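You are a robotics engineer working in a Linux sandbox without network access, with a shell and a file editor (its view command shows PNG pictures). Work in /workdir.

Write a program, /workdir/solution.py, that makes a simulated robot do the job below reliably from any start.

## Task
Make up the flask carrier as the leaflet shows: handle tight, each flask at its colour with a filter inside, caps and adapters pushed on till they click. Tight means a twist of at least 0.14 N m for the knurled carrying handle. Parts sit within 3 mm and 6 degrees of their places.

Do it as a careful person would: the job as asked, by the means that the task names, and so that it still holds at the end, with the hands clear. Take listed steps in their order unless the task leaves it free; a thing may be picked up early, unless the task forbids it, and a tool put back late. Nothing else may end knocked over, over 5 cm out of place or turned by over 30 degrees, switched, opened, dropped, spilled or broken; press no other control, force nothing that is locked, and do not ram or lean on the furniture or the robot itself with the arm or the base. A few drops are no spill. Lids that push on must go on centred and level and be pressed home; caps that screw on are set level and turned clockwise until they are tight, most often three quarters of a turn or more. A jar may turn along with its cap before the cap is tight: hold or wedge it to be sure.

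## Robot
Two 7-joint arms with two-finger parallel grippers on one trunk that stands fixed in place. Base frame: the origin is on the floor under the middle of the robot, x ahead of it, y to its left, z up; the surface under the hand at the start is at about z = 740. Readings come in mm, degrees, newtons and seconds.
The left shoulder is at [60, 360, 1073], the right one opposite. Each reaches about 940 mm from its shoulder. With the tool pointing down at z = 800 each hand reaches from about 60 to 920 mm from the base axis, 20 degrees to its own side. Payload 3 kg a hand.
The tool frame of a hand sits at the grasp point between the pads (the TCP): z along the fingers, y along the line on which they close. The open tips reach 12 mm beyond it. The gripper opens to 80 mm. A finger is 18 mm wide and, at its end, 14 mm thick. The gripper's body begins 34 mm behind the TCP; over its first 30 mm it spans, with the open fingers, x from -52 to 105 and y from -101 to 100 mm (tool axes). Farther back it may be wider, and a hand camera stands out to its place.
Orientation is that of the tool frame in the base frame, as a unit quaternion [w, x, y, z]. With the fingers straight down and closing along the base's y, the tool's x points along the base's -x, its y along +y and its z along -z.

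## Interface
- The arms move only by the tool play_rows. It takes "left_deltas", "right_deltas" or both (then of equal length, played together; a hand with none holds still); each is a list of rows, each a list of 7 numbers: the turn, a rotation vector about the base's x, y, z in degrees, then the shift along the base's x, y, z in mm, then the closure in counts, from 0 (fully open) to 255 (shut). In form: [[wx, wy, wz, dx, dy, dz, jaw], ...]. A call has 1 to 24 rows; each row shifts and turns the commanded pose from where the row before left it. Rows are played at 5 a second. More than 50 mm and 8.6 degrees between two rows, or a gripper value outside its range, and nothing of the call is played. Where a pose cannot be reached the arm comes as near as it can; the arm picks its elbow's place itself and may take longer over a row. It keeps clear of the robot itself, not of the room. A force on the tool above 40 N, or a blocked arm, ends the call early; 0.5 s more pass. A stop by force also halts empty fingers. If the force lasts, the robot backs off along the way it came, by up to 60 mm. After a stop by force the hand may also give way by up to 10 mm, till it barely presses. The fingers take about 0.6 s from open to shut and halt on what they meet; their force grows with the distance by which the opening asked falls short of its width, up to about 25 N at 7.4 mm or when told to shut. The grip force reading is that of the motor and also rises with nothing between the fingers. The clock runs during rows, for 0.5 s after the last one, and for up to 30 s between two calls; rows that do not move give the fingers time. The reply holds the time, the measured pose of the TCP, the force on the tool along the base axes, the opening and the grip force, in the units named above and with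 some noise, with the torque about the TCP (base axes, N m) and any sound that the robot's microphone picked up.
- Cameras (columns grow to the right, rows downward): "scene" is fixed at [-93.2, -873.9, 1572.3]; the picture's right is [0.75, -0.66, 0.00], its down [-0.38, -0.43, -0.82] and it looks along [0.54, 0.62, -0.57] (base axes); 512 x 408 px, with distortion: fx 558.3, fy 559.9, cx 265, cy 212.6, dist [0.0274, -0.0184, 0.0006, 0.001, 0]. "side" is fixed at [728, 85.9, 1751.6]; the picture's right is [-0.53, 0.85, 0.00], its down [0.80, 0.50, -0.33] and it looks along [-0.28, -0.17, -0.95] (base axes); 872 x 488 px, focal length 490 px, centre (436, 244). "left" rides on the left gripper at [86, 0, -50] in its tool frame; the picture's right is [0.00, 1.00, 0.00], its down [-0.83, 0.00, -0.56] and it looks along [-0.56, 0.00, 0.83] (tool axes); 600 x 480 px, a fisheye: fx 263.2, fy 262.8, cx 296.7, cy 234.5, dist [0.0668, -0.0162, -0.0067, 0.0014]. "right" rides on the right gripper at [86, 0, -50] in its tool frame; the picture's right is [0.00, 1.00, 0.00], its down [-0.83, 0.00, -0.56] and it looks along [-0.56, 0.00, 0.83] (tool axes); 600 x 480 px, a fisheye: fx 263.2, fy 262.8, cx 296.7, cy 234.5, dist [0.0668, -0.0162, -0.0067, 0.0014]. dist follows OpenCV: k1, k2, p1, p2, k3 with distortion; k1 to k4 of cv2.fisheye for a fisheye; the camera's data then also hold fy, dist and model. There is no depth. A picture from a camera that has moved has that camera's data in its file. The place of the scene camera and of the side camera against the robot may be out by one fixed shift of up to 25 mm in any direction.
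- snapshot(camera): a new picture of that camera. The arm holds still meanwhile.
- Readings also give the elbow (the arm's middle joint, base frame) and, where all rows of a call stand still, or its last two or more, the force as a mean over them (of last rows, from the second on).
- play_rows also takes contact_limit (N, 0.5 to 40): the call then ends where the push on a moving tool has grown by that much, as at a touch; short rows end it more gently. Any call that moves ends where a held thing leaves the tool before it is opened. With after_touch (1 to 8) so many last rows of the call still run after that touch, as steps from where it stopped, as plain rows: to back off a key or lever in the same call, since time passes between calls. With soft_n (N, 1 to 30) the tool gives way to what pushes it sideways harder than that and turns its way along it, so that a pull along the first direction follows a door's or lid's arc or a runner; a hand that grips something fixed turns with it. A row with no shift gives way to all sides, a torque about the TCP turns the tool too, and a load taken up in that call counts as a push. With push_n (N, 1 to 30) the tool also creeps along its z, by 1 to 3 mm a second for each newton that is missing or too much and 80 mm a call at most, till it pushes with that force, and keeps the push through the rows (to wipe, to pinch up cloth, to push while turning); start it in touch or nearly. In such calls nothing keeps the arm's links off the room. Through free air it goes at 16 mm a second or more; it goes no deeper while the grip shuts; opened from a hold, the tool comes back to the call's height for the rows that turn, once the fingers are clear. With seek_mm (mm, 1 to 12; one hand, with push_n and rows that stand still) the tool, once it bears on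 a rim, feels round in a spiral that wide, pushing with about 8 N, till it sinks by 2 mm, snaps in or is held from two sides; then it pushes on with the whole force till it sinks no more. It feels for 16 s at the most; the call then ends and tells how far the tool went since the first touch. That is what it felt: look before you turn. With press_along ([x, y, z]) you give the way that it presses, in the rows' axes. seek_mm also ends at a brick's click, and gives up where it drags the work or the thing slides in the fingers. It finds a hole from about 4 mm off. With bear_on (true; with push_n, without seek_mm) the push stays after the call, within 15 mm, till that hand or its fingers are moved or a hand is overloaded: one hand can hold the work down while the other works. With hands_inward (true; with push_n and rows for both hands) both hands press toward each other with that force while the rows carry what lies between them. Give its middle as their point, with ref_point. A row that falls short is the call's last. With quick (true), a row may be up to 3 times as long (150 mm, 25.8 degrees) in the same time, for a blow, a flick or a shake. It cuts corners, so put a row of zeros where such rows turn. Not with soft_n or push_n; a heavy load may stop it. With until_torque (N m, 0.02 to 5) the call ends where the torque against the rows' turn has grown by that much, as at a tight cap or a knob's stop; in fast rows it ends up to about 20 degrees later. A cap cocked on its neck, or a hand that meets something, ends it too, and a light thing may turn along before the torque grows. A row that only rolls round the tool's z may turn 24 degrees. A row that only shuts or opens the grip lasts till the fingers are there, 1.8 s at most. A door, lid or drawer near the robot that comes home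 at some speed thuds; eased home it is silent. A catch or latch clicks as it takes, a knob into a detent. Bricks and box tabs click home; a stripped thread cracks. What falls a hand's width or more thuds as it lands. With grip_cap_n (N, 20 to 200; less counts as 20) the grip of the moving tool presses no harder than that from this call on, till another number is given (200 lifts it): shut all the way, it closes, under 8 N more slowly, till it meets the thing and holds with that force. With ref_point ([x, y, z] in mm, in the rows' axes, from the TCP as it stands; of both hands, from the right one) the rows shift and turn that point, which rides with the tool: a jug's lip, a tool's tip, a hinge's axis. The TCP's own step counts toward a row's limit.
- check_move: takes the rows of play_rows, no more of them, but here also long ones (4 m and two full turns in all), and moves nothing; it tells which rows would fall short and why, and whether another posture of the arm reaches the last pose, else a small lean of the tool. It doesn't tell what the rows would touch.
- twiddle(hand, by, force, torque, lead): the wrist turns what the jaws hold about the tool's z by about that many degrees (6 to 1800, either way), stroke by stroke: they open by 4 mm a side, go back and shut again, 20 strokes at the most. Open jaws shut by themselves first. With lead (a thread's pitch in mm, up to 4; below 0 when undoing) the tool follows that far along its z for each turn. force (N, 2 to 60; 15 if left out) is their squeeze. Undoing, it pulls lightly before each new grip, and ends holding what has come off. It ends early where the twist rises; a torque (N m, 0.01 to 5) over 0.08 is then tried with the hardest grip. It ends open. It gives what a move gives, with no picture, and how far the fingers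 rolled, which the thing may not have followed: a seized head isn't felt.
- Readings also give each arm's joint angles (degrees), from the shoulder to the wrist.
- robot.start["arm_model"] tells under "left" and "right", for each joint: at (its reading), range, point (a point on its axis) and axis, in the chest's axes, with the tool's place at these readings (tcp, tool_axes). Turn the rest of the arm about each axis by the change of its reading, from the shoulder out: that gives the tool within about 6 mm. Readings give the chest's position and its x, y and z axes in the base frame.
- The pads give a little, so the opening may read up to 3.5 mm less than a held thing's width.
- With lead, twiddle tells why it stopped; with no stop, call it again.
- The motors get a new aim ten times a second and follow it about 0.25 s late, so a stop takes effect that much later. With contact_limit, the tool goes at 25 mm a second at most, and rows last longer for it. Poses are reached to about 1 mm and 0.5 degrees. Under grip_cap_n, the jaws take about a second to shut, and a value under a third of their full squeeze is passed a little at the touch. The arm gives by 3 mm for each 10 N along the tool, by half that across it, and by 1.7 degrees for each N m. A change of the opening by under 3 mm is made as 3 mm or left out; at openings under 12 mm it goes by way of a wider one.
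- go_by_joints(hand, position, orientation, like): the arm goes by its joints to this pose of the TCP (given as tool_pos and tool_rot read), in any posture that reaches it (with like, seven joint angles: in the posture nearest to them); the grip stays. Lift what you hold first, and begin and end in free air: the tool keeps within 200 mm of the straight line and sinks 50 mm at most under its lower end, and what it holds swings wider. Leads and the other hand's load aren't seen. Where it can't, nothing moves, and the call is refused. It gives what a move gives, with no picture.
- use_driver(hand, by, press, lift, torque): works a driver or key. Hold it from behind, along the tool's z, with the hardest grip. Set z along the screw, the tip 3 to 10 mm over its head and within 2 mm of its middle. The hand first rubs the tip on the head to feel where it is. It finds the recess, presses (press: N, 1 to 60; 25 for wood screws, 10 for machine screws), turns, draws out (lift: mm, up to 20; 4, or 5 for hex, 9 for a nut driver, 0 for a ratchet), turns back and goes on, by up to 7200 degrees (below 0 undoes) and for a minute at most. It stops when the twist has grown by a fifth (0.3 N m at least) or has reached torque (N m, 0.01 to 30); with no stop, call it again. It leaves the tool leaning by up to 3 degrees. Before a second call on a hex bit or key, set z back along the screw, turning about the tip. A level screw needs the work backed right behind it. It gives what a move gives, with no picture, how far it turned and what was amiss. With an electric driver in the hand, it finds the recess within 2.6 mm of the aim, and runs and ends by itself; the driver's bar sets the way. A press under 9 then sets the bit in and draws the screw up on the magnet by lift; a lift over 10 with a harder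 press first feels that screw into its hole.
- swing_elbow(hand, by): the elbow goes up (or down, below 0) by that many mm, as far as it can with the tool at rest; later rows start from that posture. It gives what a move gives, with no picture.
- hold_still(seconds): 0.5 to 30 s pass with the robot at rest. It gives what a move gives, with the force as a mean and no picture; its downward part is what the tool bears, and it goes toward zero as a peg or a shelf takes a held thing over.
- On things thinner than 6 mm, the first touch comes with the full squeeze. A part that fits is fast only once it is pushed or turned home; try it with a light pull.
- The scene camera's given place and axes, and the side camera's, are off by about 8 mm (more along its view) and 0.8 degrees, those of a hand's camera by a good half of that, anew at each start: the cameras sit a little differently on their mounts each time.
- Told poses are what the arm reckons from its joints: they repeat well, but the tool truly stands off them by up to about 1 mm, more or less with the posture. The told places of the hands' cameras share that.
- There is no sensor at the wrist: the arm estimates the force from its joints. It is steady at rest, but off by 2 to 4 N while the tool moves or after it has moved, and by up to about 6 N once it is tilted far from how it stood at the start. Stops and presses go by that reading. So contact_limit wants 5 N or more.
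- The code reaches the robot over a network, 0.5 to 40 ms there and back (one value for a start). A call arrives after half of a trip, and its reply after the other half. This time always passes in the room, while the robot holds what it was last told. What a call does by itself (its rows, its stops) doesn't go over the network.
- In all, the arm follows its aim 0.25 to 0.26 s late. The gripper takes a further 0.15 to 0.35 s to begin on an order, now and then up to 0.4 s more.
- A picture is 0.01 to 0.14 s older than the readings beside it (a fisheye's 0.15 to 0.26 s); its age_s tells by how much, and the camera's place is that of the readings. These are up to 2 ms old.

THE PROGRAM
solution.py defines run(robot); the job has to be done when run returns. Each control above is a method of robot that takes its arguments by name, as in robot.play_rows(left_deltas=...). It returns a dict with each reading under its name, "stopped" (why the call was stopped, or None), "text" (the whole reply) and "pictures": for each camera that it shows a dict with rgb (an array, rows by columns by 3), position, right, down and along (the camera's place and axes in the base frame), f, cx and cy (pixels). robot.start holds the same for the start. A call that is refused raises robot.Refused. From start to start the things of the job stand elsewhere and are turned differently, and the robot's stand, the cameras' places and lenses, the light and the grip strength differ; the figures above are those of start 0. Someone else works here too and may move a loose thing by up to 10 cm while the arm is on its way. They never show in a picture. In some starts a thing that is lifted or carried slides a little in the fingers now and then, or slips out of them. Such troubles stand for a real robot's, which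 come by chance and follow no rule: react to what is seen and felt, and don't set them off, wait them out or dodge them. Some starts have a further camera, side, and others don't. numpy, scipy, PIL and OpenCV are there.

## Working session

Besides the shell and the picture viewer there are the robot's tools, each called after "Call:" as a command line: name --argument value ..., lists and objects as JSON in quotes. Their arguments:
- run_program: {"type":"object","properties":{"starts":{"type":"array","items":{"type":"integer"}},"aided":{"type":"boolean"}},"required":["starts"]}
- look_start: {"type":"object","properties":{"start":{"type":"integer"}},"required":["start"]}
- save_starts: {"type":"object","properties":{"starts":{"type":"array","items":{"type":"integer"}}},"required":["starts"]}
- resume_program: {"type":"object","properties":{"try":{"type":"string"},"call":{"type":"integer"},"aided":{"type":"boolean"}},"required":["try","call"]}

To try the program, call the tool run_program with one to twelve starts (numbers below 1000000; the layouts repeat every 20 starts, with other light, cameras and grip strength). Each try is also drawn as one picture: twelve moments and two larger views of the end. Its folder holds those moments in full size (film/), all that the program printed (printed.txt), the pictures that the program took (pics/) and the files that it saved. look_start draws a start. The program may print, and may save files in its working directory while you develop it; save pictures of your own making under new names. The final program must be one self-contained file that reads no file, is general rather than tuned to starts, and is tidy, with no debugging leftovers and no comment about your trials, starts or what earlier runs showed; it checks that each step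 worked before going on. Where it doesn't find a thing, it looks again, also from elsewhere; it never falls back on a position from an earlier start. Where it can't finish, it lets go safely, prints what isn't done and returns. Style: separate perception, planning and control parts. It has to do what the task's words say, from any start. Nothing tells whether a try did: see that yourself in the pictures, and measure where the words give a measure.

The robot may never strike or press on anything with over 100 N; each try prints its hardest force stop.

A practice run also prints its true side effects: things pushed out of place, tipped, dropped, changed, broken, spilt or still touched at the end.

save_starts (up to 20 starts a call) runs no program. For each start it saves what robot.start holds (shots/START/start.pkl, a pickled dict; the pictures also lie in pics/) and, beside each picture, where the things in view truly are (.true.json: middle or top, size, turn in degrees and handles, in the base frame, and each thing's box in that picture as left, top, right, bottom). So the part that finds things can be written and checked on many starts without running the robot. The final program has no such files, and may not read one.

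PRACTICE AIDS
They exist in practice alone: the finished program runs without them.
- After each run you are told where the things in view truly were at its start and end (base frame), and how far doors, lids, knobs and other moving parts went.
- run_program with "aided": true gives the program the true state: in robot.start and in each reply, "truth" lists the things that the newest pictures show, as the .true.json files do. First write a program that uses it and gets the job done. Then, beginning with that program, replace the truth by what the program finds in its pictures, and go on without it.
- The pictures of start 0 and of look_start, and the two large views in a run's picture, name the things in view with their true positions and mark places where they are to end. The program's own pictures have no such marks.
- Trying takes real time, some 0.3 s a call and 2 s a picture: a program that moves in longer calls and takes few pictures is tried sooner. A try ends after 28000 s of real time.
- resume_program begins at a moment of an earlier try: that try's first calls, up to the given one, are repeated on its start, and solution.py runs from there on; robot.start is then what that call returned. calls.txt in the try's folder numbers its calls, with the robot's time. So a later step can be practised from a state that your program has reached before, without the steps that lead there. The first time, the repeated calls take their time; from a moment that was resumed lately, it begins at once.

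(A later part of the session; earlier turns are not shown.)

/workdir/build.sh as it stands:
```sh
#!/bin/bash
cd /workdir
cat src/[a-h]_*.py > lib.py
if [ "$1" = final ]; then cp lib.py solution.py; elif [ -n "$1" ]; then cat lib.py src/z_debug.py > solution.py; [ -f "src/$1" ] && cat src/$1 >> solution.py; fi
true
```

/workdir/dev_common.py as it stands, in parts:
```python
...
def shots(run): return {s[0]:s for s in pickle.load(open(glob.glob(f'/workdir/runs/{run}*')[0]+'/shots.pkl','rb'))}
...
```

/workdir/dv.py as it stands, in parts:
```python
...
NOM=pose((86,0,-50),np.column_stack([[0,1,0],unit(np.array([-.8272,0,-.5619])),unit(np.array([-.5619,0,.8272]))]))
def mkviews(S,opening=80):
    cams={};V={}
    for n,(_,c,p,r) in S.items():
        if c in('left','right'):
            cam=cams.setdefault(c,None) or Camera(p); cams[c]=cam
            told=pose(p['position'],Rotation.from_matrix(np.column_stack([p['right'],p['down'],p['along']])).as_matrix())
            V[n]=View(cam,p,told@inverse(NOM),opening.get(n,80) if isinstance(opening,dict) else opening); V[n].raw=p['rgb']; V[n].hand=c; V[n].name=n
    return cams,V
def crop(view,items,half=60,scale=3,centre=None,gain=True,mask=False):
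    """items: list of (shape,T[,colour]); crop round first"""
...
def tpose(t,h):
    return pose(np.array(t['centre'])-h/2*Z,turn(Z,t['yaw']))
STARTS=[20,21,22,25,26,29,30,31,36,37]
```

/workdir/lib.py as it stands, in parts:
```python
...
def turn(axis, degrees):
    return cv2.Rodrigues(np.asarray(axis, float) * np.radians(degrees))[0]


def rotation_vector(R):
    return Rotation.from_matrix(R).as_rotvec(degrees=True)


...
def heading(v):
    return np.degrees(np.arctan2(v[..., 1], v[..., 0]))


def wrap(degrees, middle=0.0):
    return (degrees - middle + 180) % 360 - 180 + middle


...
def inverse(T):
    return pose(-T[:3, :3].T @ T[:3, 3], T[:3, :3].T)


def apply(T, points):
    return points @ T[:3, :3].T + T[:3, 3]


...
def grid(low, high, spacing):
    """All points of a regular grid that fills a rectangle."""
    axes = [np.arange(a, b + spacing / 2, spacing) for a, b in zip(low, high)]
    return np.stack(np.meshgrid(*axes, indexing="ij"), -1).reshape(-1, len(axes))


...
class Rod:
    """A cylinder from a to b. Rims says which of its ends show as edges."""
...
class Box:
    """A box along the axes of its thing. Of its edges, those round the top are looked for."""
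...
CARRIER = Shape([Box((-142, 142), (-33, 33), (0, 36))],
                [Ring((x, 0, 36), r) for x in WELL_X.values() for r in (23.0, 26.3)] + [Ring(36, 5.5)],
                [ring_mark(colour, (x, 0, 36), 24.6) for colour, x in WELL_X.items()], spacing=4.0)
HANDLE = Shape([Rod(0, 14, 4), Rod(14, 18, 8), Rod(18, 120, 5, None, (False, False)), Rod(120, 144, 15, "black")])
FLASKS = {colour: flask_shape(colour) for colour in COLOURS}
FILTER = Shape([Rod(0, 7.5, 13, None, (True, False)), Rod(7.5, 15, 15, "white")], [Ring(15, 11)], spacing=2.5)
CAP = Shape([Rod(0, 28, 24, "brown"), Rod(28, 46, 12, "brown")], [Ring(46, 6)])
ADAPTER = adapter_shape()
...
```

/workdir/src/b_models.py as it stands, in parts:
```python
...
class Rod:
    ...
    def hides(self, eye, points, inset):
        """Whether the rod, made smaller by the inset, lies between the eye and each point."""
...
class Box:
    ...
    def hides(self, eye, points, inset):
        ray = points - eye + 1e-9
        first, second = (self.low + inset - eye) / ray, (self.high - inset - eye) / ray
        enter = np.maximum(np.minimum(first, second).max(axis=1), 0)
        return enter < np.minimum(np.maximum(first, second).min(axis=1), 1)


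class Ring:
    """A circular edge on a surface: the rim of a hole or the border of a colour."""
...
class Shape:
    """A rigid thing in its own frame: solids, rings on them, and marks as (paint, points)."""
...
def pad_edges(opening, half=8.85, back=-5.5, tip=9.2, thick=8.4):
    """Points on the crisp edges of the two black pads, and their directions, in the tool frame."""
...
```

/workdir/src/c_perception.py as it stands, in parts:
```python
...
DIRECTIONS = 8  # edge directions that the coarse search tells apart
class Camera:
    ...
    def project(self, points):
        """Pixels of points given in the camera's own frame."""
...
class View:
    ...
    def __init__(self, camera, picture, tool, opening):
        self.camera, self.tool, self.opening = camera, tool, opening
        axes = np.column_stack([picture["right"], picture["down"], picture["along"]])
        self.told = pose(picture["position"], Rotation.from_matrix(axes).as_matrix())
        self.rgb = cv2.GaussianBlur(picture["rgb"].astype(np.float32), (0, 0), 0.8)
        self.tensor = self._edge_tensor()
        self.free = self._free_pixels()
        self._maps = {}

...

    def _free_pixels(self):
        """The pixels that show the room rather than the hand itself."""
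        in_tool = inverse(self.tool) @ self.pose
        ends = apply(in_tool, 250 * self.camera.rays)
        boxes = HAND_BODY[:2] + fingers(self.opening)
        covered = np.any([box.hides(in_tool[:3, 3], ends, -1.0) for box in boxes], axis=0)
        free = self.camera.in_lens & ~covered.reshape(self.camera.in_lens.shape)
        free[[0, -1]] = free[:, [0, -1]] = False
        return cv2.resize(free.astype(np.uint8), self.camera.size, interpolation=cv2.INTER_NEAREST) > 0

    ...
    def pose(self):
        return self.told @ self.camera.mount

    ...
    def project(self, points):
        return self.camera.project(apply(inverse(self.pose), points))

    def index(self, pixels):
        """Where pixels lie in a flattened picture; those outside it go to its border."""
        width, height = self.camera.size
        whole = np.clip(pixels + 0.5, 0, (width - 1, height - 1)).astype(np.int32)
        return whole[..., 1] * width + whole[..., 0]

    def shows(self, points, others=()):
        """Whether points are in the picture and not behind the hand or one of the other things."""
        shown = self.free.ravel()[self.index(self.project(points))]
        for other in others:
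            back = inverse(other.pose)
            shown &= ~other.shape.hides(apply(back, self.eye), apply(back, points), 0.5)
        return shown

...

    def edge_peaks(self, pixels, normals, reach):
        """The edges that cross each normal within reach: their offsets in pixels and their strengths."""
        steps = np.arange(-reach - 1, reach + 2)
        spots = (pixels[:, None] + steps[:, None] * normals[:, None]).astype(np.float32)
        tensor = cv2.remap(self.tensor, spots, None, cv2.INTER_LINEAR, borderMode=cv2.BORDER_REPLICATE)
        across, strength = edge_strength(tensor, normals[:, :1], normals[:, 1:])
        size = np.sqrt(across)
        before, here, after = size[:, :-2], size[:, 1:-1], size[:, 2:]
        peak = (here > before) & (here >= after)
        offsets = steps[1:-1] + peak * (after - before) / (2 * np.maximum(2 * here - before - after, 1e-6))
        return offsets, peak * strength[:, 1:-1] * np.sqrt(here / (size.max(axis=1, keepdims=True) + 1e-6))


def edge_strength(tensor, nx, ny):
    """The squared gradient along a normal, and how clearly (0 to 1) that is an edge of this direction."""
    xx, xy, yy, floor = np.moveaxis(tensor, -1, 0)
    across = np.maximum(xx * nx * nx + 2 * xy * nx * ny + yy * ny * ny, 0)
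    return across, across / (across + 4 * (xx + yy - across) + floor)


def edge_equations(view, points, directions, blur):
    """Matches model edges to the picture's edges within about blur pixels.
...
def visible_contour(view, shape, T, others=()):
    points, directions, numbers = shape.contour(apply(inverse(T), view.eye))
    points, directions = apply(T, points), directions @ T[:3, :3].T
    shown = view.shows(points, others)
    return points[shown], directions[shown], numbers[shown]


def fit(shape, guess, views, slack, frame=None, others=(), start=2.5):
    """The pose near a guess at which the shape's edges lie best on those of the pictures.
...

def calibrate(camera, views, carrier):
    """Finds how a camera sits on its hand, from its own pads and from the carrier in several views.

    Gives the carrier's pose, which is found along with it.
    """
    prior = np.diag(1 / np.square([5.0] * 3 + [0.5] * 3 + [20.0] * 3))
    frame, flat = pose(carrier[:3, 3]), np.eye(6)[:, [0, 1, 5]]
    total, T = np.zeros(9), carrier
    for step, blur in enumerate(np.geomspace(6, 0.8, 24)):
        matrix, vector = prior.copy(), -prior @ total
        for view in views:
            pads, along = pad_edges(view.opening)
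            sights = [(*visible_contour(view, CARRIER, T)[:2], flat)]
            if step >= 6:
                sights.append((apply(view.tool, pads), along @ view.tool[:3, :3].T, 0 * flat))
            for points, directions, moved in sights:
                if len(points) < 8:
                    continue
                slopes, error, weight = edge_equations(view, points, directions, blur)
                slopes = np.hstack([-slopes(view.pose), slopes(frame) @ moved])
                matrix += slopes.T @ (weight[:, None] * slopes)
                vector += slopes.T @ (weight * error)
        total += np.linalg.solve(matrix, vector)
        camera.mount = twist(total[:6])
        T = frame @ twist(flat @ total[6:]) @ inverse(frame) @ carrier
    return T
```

View /workdir/v/a.png

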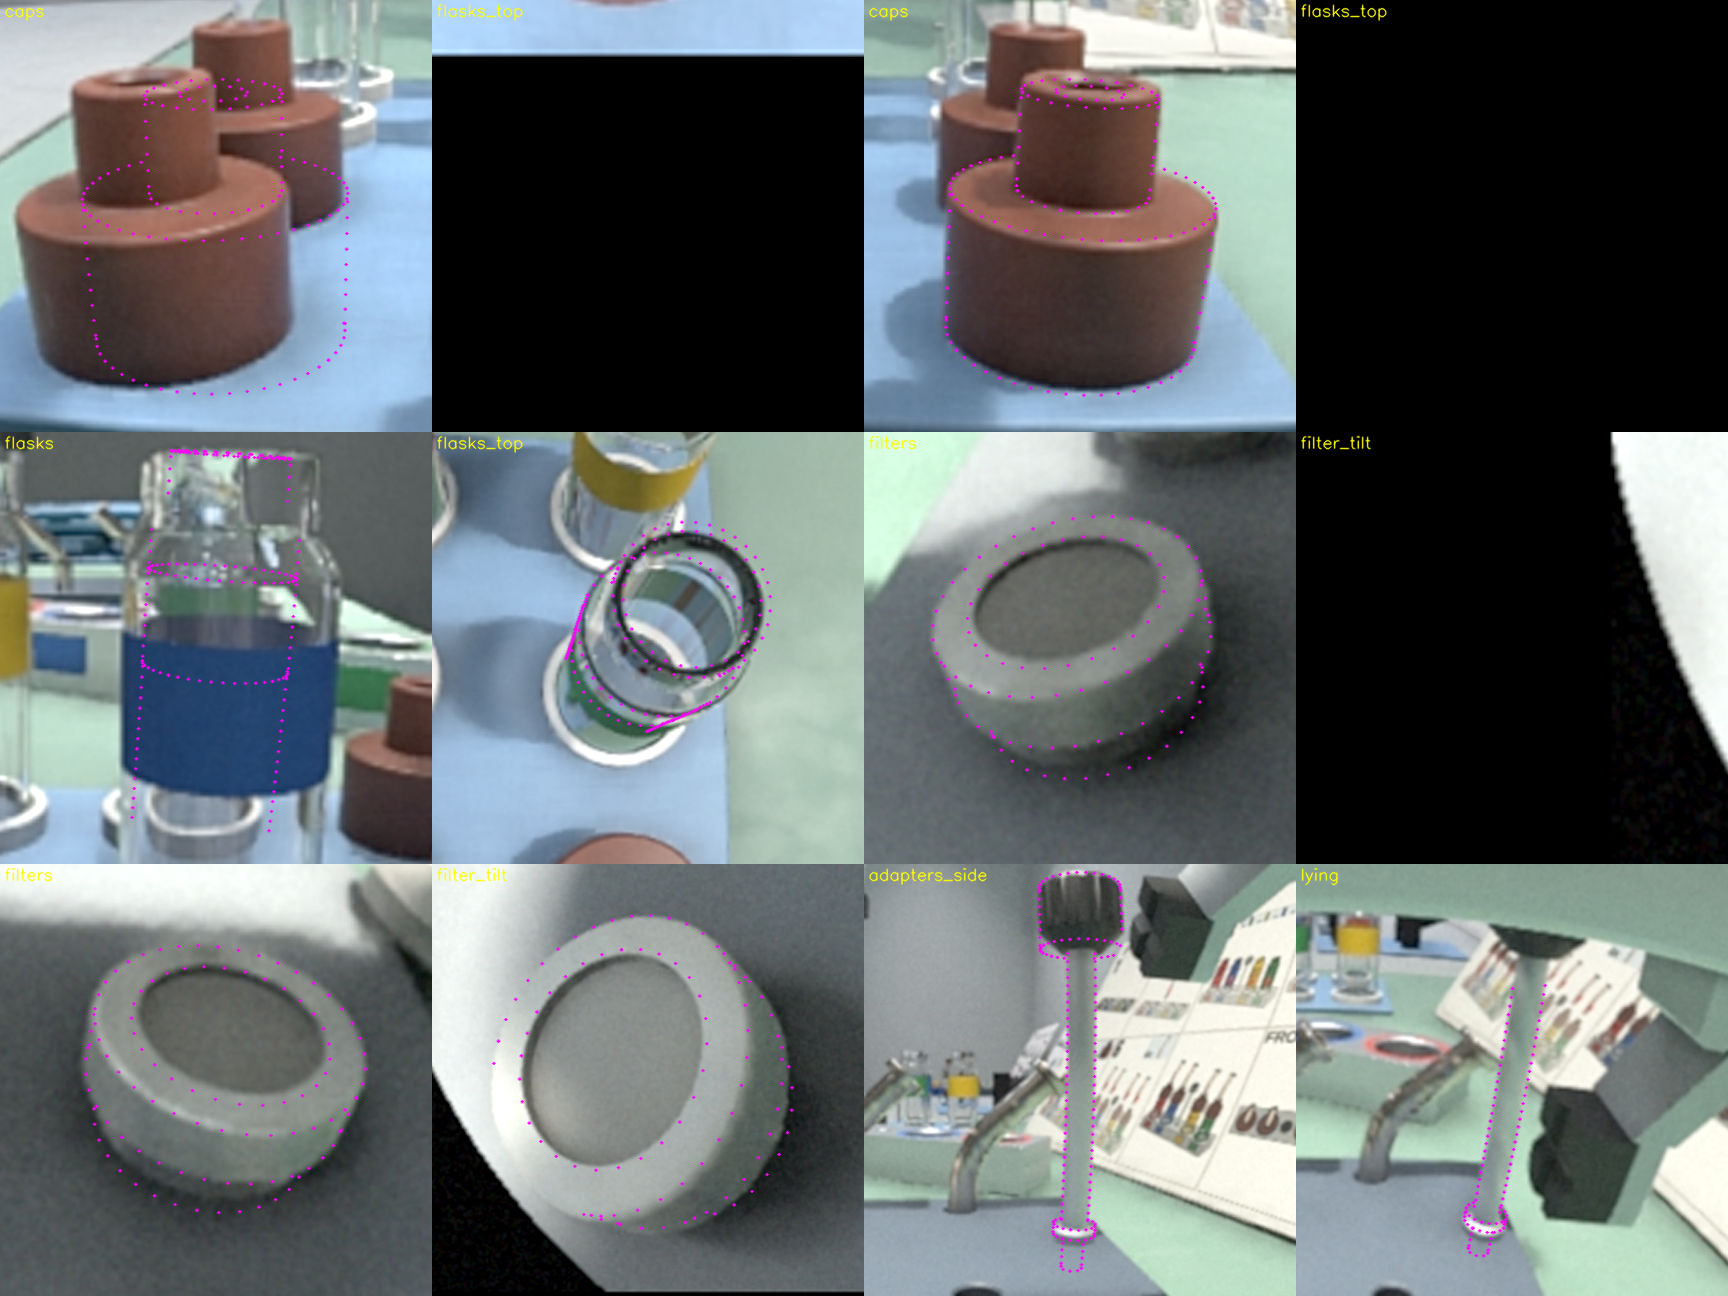

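```bash
cd /workdir; python3 - <<'EOF'
p='src/c_perception.py'; s=open(p).read()
s=s.replace('''    def edge_peaks(self''','''    def edge_maps(self):
        """For each direction of the normal, how clearly an edge lies at or next to each pixel."""
        if "edges" not in self._maps:
            angles = np.arange(DIRECTIONS) * np.pi / DIRECTIONS
            layers = [edge_strength(self.tensor, np.float32(np.cos(a)), np.float32(np.sin(a)))[1] for a in angles]
            self._maps["edges"] = np.array([cv2.GaussianBlur(layer, (0, 0), 1.0).ravel() for layer in layers], np.float16)
        return self._maps["edges"]

    def edge_layers(self, points, directions):
        normals = self.normals(points, directions)
        return np.round(heading(normals) * DIRECTIONS / 180).astype(int) % DIRECTIONS

    def edge_peaks(self''')
s=s.replace('''def calibrate(''','''def find_pads(camera, views):
    """A first guess of how a camera sits on its hand: the shift that brings the pads onto their edges."""
    shifts = grid([-16] * 3, [16] * 3, 1.5)
    score = -0.5 * np.sum(shifts ** 2, axis=1) / 80 ** 2
    for view in views:
        pads, along = pad_edges(view.opening)
        pads, along = apply(view.tool, pads[::2]), along[::2] @ view.tool[:3, :3].T
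        pixels = camera.project(apply(inverse(view.told), pads) - shifts[:, None])
        score += view.edge_maps()[view.edge_layers(pads, along), view.index(pixels)].mean(axis=1) / len(views)
    camera.mount = pose(shifts[np.argmax(score)])


def calibrate(''')
s=s.replace('''    total, T = np.zeros(9), carrier
    for step, blur in enumerate(np.geomspace(6, 0.8, 24)):''','''    total, T = np.concatenate([camera.mount[:3, 3], rotation_vector(camera.mount[:3, :3]), [0, 0, 0]]), carrier
    for blur in np.geomspace(4, 0.8, 16):''')
s=s.replace('''            sights = [(*visible_contour(view, CARRIER, T)[:2], flat)]
            if step >= 6:
                sights.append((apply(view.tool, pads), along @ view.tool[:3, :3].T, 0 * flat))
            for points, directions, moved in sights:
                if len(points) < 8:
                    continue
                slopes, error, weight = edge_equations(view, points, directions, blur)''','''            sights = [(*visible_contour(view, CARRIER, T)[:2], flat, blur),
                      (apply(view.tool, pads), along @ view.tool[:3, :3].T, 0 * flat, min(blur, 2.0))]
            for points, directions, moved, within in sights:
                if len(points) < 8:
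                    continue
                slopes, error, weight = edge_equations(view, points, directions, within)''')
s=s.replace('''        self.free = self._free_pixels()
''','''        self.mask_hand()
''').replace('''    def _free_pixels(self):
        """The pixels that show''','''    def mask_hand(self):
        """Marks the pixels that show''').replace("        return cv2.resize(free.astype","        self.free = cv2.resize(free.astype")
s=s.replace('''    camera.mount = pose(shifts[np.argmax(score)])
''','''    camera.mount = pose(shifts[np.argmax(score)])
    for view in views:
        view.mask_hand()
''')
open(p,'w').write(s)
EOF
./build.sh
cat >> dv.py <<'EOF'
def survey(s):
    S=shots(f'012_start{s}'); cams,V=mkviews(S)
    tr=S['start'][3]['truth']; C=tpose([t for t in tr if 'carrier' in t['name']][0],36)
    for h in cams:
        vs=[V[h+str(i)] for i in range(5)]; find_pads(cams[h],vs[:2]); cams[h].first=cams[h].mount.copy(); calibrate(cams[h],vs,C)
    return cams,V,tr,C
EOF
cat > t4.py <<'EOF'
from dv import *
import collections
st=collections.defaultdict(list); err=collections.defaultdict(list)
def sample(key,v,P):
    P=P[v.shows(P)]
    if len(P)>3: st[key].append(np.median(v.rgb.reshape(-1,3)[v.index(v.project(P))],0))
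ims=[]
for s in STARTS:
    cams,V,tr,C=survey(s)
    print(s,[(NOM[:3,:3]@c.first[:3,3],NOM[:3,:3]@c.mount[:3,3]) for c in cams.values()])
    for t in tr:
        n=t['name']
        if 'carrier' in n:
            for v in [V[k] for k in('left0','left1','right0','right1')]:
                for pa,P in CARRIER.marks: sample('ring '+pa,v,apply(C,P))
                sample('carrier',v,apply(C,grid((-20,-25,36),(20,25,36),8)))
                sample('table',v,np.array([[x,y,740.] for x in (380,400) for y in(-100,-50,0,50,100)]))
            continue
        if t['tilt']>1: continue
        sh,h,hand=(CAP,46,'left') if 'cap' in n else (FILTER,15,'right') if 'filter' in n else (HANDLE,144,'right') if 'handle' in n else (FLASKS[n.split('-')[0]],106,'left')
        vs=[V[hand+str(i)] for i in (2,3,4)]
        T0=tpose(t,h); T=fit(sh,T0,vs,[3,3,3,.1,.1,.1]); err[n.split()[-1]].append(T[:3,3]-T0[:3,3])
        for v in vs:
            for pa,P in sh.marks:
                P=P[~sh.hides(apply(inverse(T),v.eye),P)]; sample(pa,v,apply(T,P))
            if 'cap' in n: sample('mat',v,apply(T,np.array([[x,y,0.] for x in(-30,30) for y in(-30,30)])))
            if 'filter' in n: sample('tray',v,apply(T,np.array([[x,y,0.] for x in(-18,18) for y in(-18,18)])))
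        if s in(25,) and len(ims)<16 and ('flask' in n or len(err[n.split()[-1]])%3==0): ims+=[crop(v,[(sh,T)],half=sh.reach*1.1,scale=3) for v in vs[:2]]
for k,e in err.items(): print(k,len(e),np.median(e,0),np.std(e,0))
for k,c in st.items():
    c=np.array(c); hsv=cv2.cvtColor(c[None].astype(np.float32),cv2.COLOR_RGB2HSV)[0]; hsv[:,1]*=100
    if k in('red','brown','ring red'): hsv[:,0]=wrap(hsv[:,0])
    print(f'{k:12}',len(c),'H',np.percentile(hsv[:,0],[2,10,50,90,98]),'S',np.percentile(hsv[:,1],[2,10,50,90,98]),'V',np.percentile(hsv[:,2],[2,10,50,90,98]))
cv2.imwrite('v/a.png',mosaic(ims,4))
EOF
python3 t4.py | sed 's/array//g'
```

```text
20 [(([ 1. ,  5. , -2.3]), ([ 1.4,  5.2, -2.2])), (([-0.7,  2. ,  0.1]), ([-0.9,  1.2, -1.4]))]
21 [(([ 1.4,  2. , -5.7]), ([ 1.6,  2.4, -6.2])), (([-0.2, -5.5, -3.2]), ([-0.3, -4.8, -3.8]))]
22 [(([ 1. , -1. , -2.3]), ([ 0.8, -1.5, -2. ])), (([-0.6,  0.5, -5.3]), ([-0.5, -1.2, -4.6]))]
25 [(([-2.4,  0.5,  2.6]), ([-3.6,  0.4,  3.5])), (([-2.4, -1. ,  2.6]), ([-1.8, -0.7,  2.1]))]
26 [(([-3.2, -1. ,  3.9]), ([-2.2, -0.3,  3.9])), (([-2. ,  2. ,  4.7]), ([-2. ,  0.7,  5. ]))]
29 [(([ 0.6, -1. , -4.4]), ([-0.2, -0.7, -5.4])), (([-5.3, -1. , -1.2]), ([-5.5, -0.9, -1.8]))]
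30 [(([-1.5, -2.5, -4. ]), ([-2.5, -1.5, -4.6])), (([-4.1, -2.5,  5.1]), ([-2.8, -2.3,  5.8]))]
31 [(([ 0.9, -2.5,  3.1]), ([ 1.4, -1.2,  2.2])), (([  0.2,   3.5, -11.9]), ([  0.9,   3.5, -12.4]))]
36 [(([-8.2,  3.5,  0.5]), ([-7.2,  3.8,  0.7])), (([-7.4, -8.5, 10.1]), ([-7.3, -7.9,  9.9]))]
37 [(([ 1.8,  3.5, -3.6]), ([ 2.5,  1.8, -4. ])), (([1.8, 3.5, 1.8]), ([2.5, 3.3, 2.1]))]
flask 40 [ 0.3 -0.5 -0.8] [0.3 0.6 0.9]
insert 33 [0.4 0.1 1.6] [0.4 0.5 0.9]
handle 9 [ 0.   0.2 -1.1] [0.5 0.5 0.7]
cap 24 [ 0.2 -0.4 -1.8] [0.4 0.6 1. ]
ring red     40 H [-5.2  0.2  4.4  7.3  9.7] S [21.7 23.8 36.5 50.2 57.8] V [122.1 156.6 197.4 239.2 241.9]
ring blue    40 H [211.8 215.1 217.8 220.  222.6] S [18.  23.  34.2 43.7 46.5] V [121.6 127.9 201.7 228.8 238.3]
ring yellow  40 H [43.  45.1 49.7 57.7 61.3] S [18.5 23.2 38.4 46.  51.2] V [116.2 140.9 227.9 247.3 252.7]
ring green   40 H [ 98.  114.3 132.  147.5 152.4] S [10.9 16.9 26.6 34.5 38. ] V [ 92.3 117.6 161.4 212.2 223.5]
carrier      40 H [ 32.8  55.7 166.1 201.4 255.5] S [0.  0.1 3.1 7.3 9.4] V [159.9 171.6 240.3 254.8 254.8]
table        40 H [ 50.8  61.7 138.7 161.8 174.1] S [ 4.7  6.2 16.6 24.1 24.5] V [ 69.3  84.  167.3 200.9 224.2]
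red          30 H [-51.   -8.6   7.1  33.2 109.6] S [ 5.3  8.3 26.6 44.  46.6] V [ 65.6  76.1  87.1 103.6 111.3]
white        96 H [ 37.8  48.7  82.1 187.6 194.2] S [ 0.7  1.6  5.9  9.7 13.2] V [ 86.4  93.7 161.8 229.9 247.8]
tray         83 H [ 42.3  63.3 173.8 205.6 207.9] S [ 1.6  2.5  7.  16.2 19.8] V [ 55.7  68.8 124.7 202.7 236.9]
blue         30 H [184.2 202.  211.  219.3 221. ] S [13.5 18.5 38.2 46.6 48.5] V [ 72.8  79.1 108.4 132.9 138.7]
yellow       30 H [43.1 47.5 57.4 73.7 84.6] S [14.  18.7 35.1 47.7 51.2] V [ 75.4  82.2  96.  114.  118.5]
green        30 H [124.7 136.5 151.7 181.  184.1] S [10.8 19.6 27.8 34.1 35.3] V [ 56.2  63.7  90.1 117.3 118.2]
black        27 H [ 71.1 108.4 144.4 171.1 211. ] S [ 4.5 10.9 17.7 23.4 25.6] V [ 44.   47.5  75.9 108.3 128.8]
brown        138 H [-149.3 -106.7   11.6   16.5   54.4] S [ 2.8  7.9 21.4 53.6 58.7] V [ 46.1  53.9  72.5  98.1 117.5]
mat          58 H [134.9 175.1 206.9 209.2 215.3] S [ 8.1 20.8 30.7 39.  44. ] V [108.8 144.4 177.  203.6 218.7]
```

View /workdir/v/a.png

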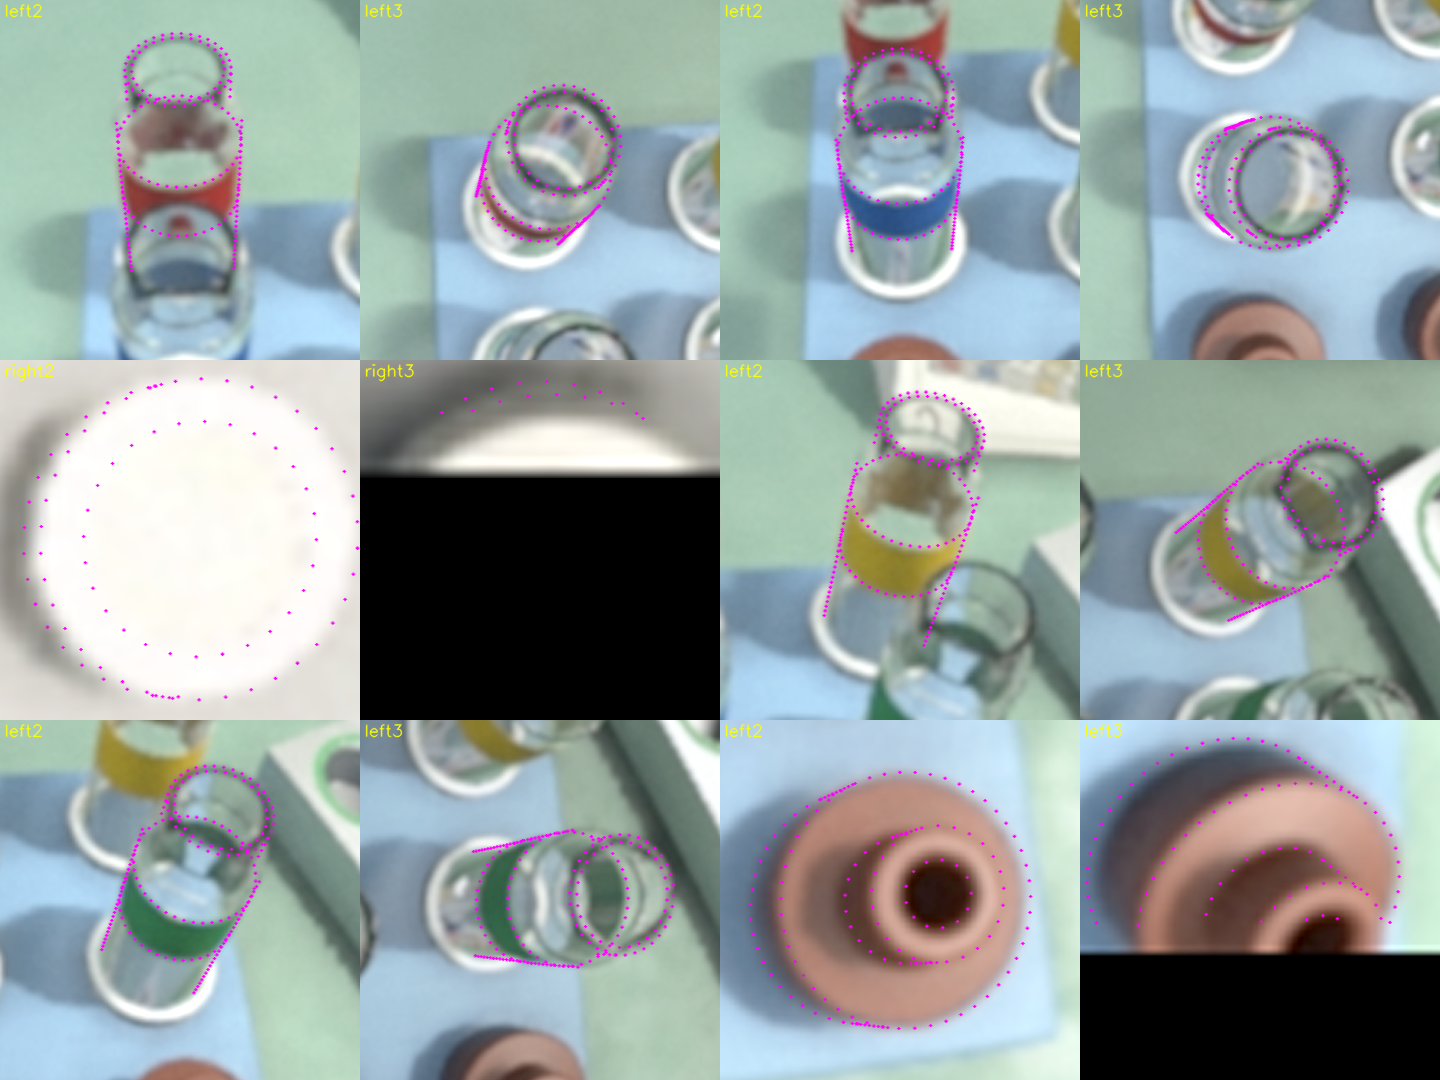

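```bash
cd /workdir; cat > t5.py <<'EOF'
from dv import *
def score(sh,T,vs,sig=.7):
    tot=[]
    for v in vs:
        P,D,_=visible_contour(v,sh,T)
        if len(P)<8: continue
        off,st=v.edge_peaks(v.project(P),v.normals(P,D),3); tot.append((st*np.exp(-.5*(off/sig)**2)).max(1))
    return np.concatenate(tot).mean() if tot else 0
M={'cap':(lambda q:Shape([Rod(q[5],q[0],q[1]),Rod(q[0],q[2],q[3])],[Ring(q[2],q[4])]),[28,23,46,11,6,0.],46,'left'),
'filter':(lambda q:Shape([Rod(0,q[0],q[1],None,(True,False)),Rod(q[0],q[2],q[3])],[Ring(q[2],q[4])],spacing=2.5),[7.5,13,15,15,11],15,'right'),
'flask':(lambda q:Shape([Rod(0,48,20,"glass",(False,False)),Rod(q[0],q[1],q[2]),Rod(74,86,20,"glass",(False,False)),Rod(93,q[3],q[4],"glass",(False,True))],[Ring(q[3],q[5])]),[48,74,20.2,106,16,14],106,'left'),
'handle':(lambda q:Shape([Rod(q[0],q[1],q[2]),Rod(q[1],q[3],q[4],None,(False,False)),Rod(q[3],q[5],q[6])]),[18,22,8,122,5,144,15],144,'right'),
'carrier':(lambda q:Shape([Box((-q[0],q[0]),(-q[1],q[1]),(0,36))],[Ring((x,0,q[2]),r) for x in(-q[3],-q[4],q[4],q[3]) for r in q[5:7]]+[Ring(36,q[7])],spacing=4),[142,33,36,108,48,23,26.3,5.5],36,None)}
D={k:[] for k in M}
for s in STARTS[:7]:
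    cams,V,tr,C=survey(s)
    for t in tr:
        if t['tilt']>1: continue
        k='carrier' if 'carrier' in t['name'] else [k for k in M if k in t['name']][0]
        hand=M[k][3]; vs=[V[hand+str(i)] for i in (2,3,4)] if hand else [V['left1'],V['right1'],V['right0']]
        T=tpose(t,M[k][2]); 
        if k=='filter': T[2,3]=746
        D[k].append([T,vs])
for k,(mk,q,h,_) in M.items():
    q=np.array(q,float); d=D[k][:14]
    for step in(1,.5,.25):
        sh=mk(q)
        for e in d: e[0]=fit(sh,e[0],e[1],[3,3,.01,.05,.05,1],start=1.5)
        f=lambda q:np.mean([score(sh,T,vs) for sh in [mk(q)] for T,vs in d])
        best=f(q)
        for i in range(len(q)):
            for sg in(1,-1):
                while True:
                    r=q.copy(); r[i]+=sg*step; b=f(r)
                    if b>best: best,q=b,r
                    else: break
    print(k,list(q.round(2).tolist()),round(best,3))
EOF
time python3 t5.py
cat > t6.py <<'EOF'
from dv import *
S=shots('004'); cams,V=mkviews(S,{'left_shut':0}); tr=layout_truth(0); C=tpose([t for t in tr if 'carrier' in t['name']][0],36)
for h,ns in(('left',('caps','flasks','flasks_top','carrier_top')),('right',('filters','lying','adapters_side'))):
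    vs=[V[n] for n in ns]; find_pads(cams[h],vs); calibrate(cams[h],vs,C); print(NOM[:3,:3]@cams[h].mount[:3,3])
ims=[]
for t in tr:
    if 'adapter' in t['name'] and t['tilt']<8:
        R=turn(Z,t['yaw'])@turn(X,-t['tilt']); T0=pose(np.array(t['centre'])-R@ADAPTER.middle,R)
        vs=[V[n] for n in('adapters_side','lying','filters')]
        T=fit(ADAPTER,T0,vs,[3,3,3,3,3,3]); print(T0[:3,3],T[:3,3],rotation_vector(T[:3,:3]@R.T),np.ptp(ADAPTER.skin,axis=0))
        ims+=[crop(v,[(ADAPTER,T)],half=55,scale=5) for v in vs[:2]]
T=pose((600,-290,746)); v=V['lying']
ims.append(crop(v,[(ADAPTER,pose((0,0,-1e4)))],half=55,scale=5,centre=np.array([581,-344,751.])))
ims.append(crop(v,[(ADAPTER,pose((0,0,-1e4)))],half=55,scale=5,centre=np.array([681,-344,751.])))
cv2.imwrite('v/a.png',mosaic(ims,3))
EOF
python3 t6.py
```

```text
cap [25.5, 23.75, 45.0, 11.75, 7.0, 0.75] 0.599
filter [15.5, 0.0, 14.5, 15.0, 11.0] 0.812
flask [48.0, 72.75, 19.95, 106.75, 15.0, 14.5] 0.443
handle [17.0, 24.5, 8.0, 125.25, 4.5, 142.5, 14.25] 0.529
carrier [142.0, 33.25, 36.5, 107.75, 47.75, 21.25, 26.55, 5.0] 0.688
[ 6.  -3.  -3.3]
[0.7 0.7 2.2]
[ 560.4 -213.   747.1] [ 558.8 -212.4  748.1] [1.1 2.4 2.1] [21.  44.5 88.4]
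[ 622.4 -213.   747.1] [ 620.  -212.6  749.5] [ 0.3  3.7 -1. ] [21.  44.5 88.4]
real	0m13.832s
user	0m13.291s
sys	0m0.744s
```

View /workdir/v/a.png

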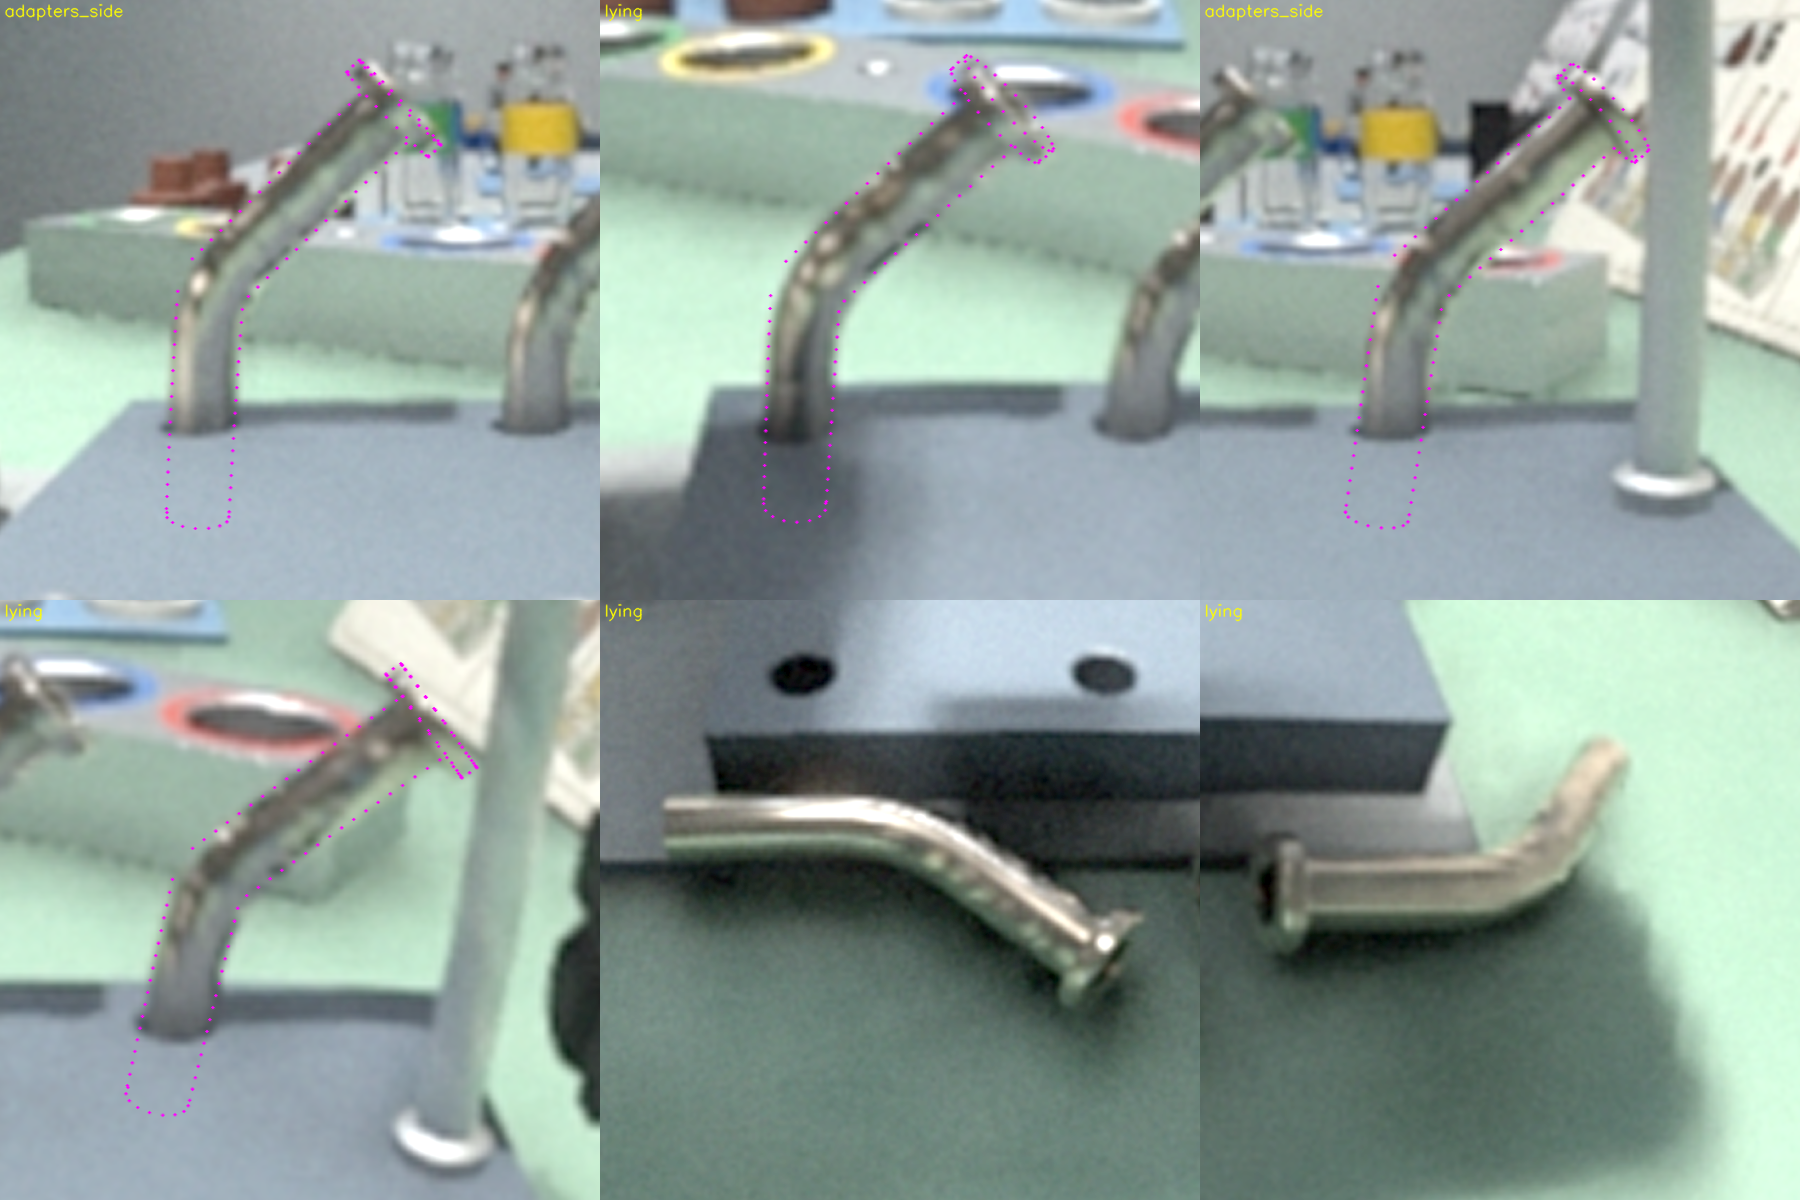

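```bash
cd /workdir; cat >> dv.py <<'EOF'
def ortho(v,x0,x1,y0,y1,z,res=.5,step=20):
    u,w=np.meshgrid(np.arange(x0,x1,res),np.arange(y1,y0,-res))
    uv=v.project(np.dstack([u,w,0*u+z])).astype(np.float32)
    im=cv2.remap(np.ascontiguousarray(v.raw[:,:,::-1]),uv,None,cv2.INTER_CUBIC); im=(255*(im/255)**.7).astype(np.uint8)
    for k in np.arange(np.ceil(x0/step)*step,x1,step):
        c=int((k-x0)/res); cv2.line(im,(c,0),(c,8),(0,0,255),1); cv2.putText(im,str(int(k)),(c-10,20),0,.35,(0,0,255),1)
    for k in np.arange(np.ceil(y0/step)*step,y1,step):
        c=int((y1-k)/res); cv2.line(im,(0,c),(8,c),(0,0,255),1); cv2.putText(im,str(int(k)),(10,c+3),0,.35,(0,0,255),1)
    return im
EOF
cat > t7.py <<'EOF'
from dv import *
cams,V,tr,C=survey(20)
cv2.imwrite('v/a.png',mosaic([ortho(V['right2'],390,740,-380,-160,746,.4),ortho(V['right3'],390,740,-380,-160,770,.4),ortho(V['left2'],380,730,140,360,746,.4),ortho(V['right4'],390,740,-380,-160,746,.4)],2))
EOF
python3 t7.py
```

```text
(no output)
```

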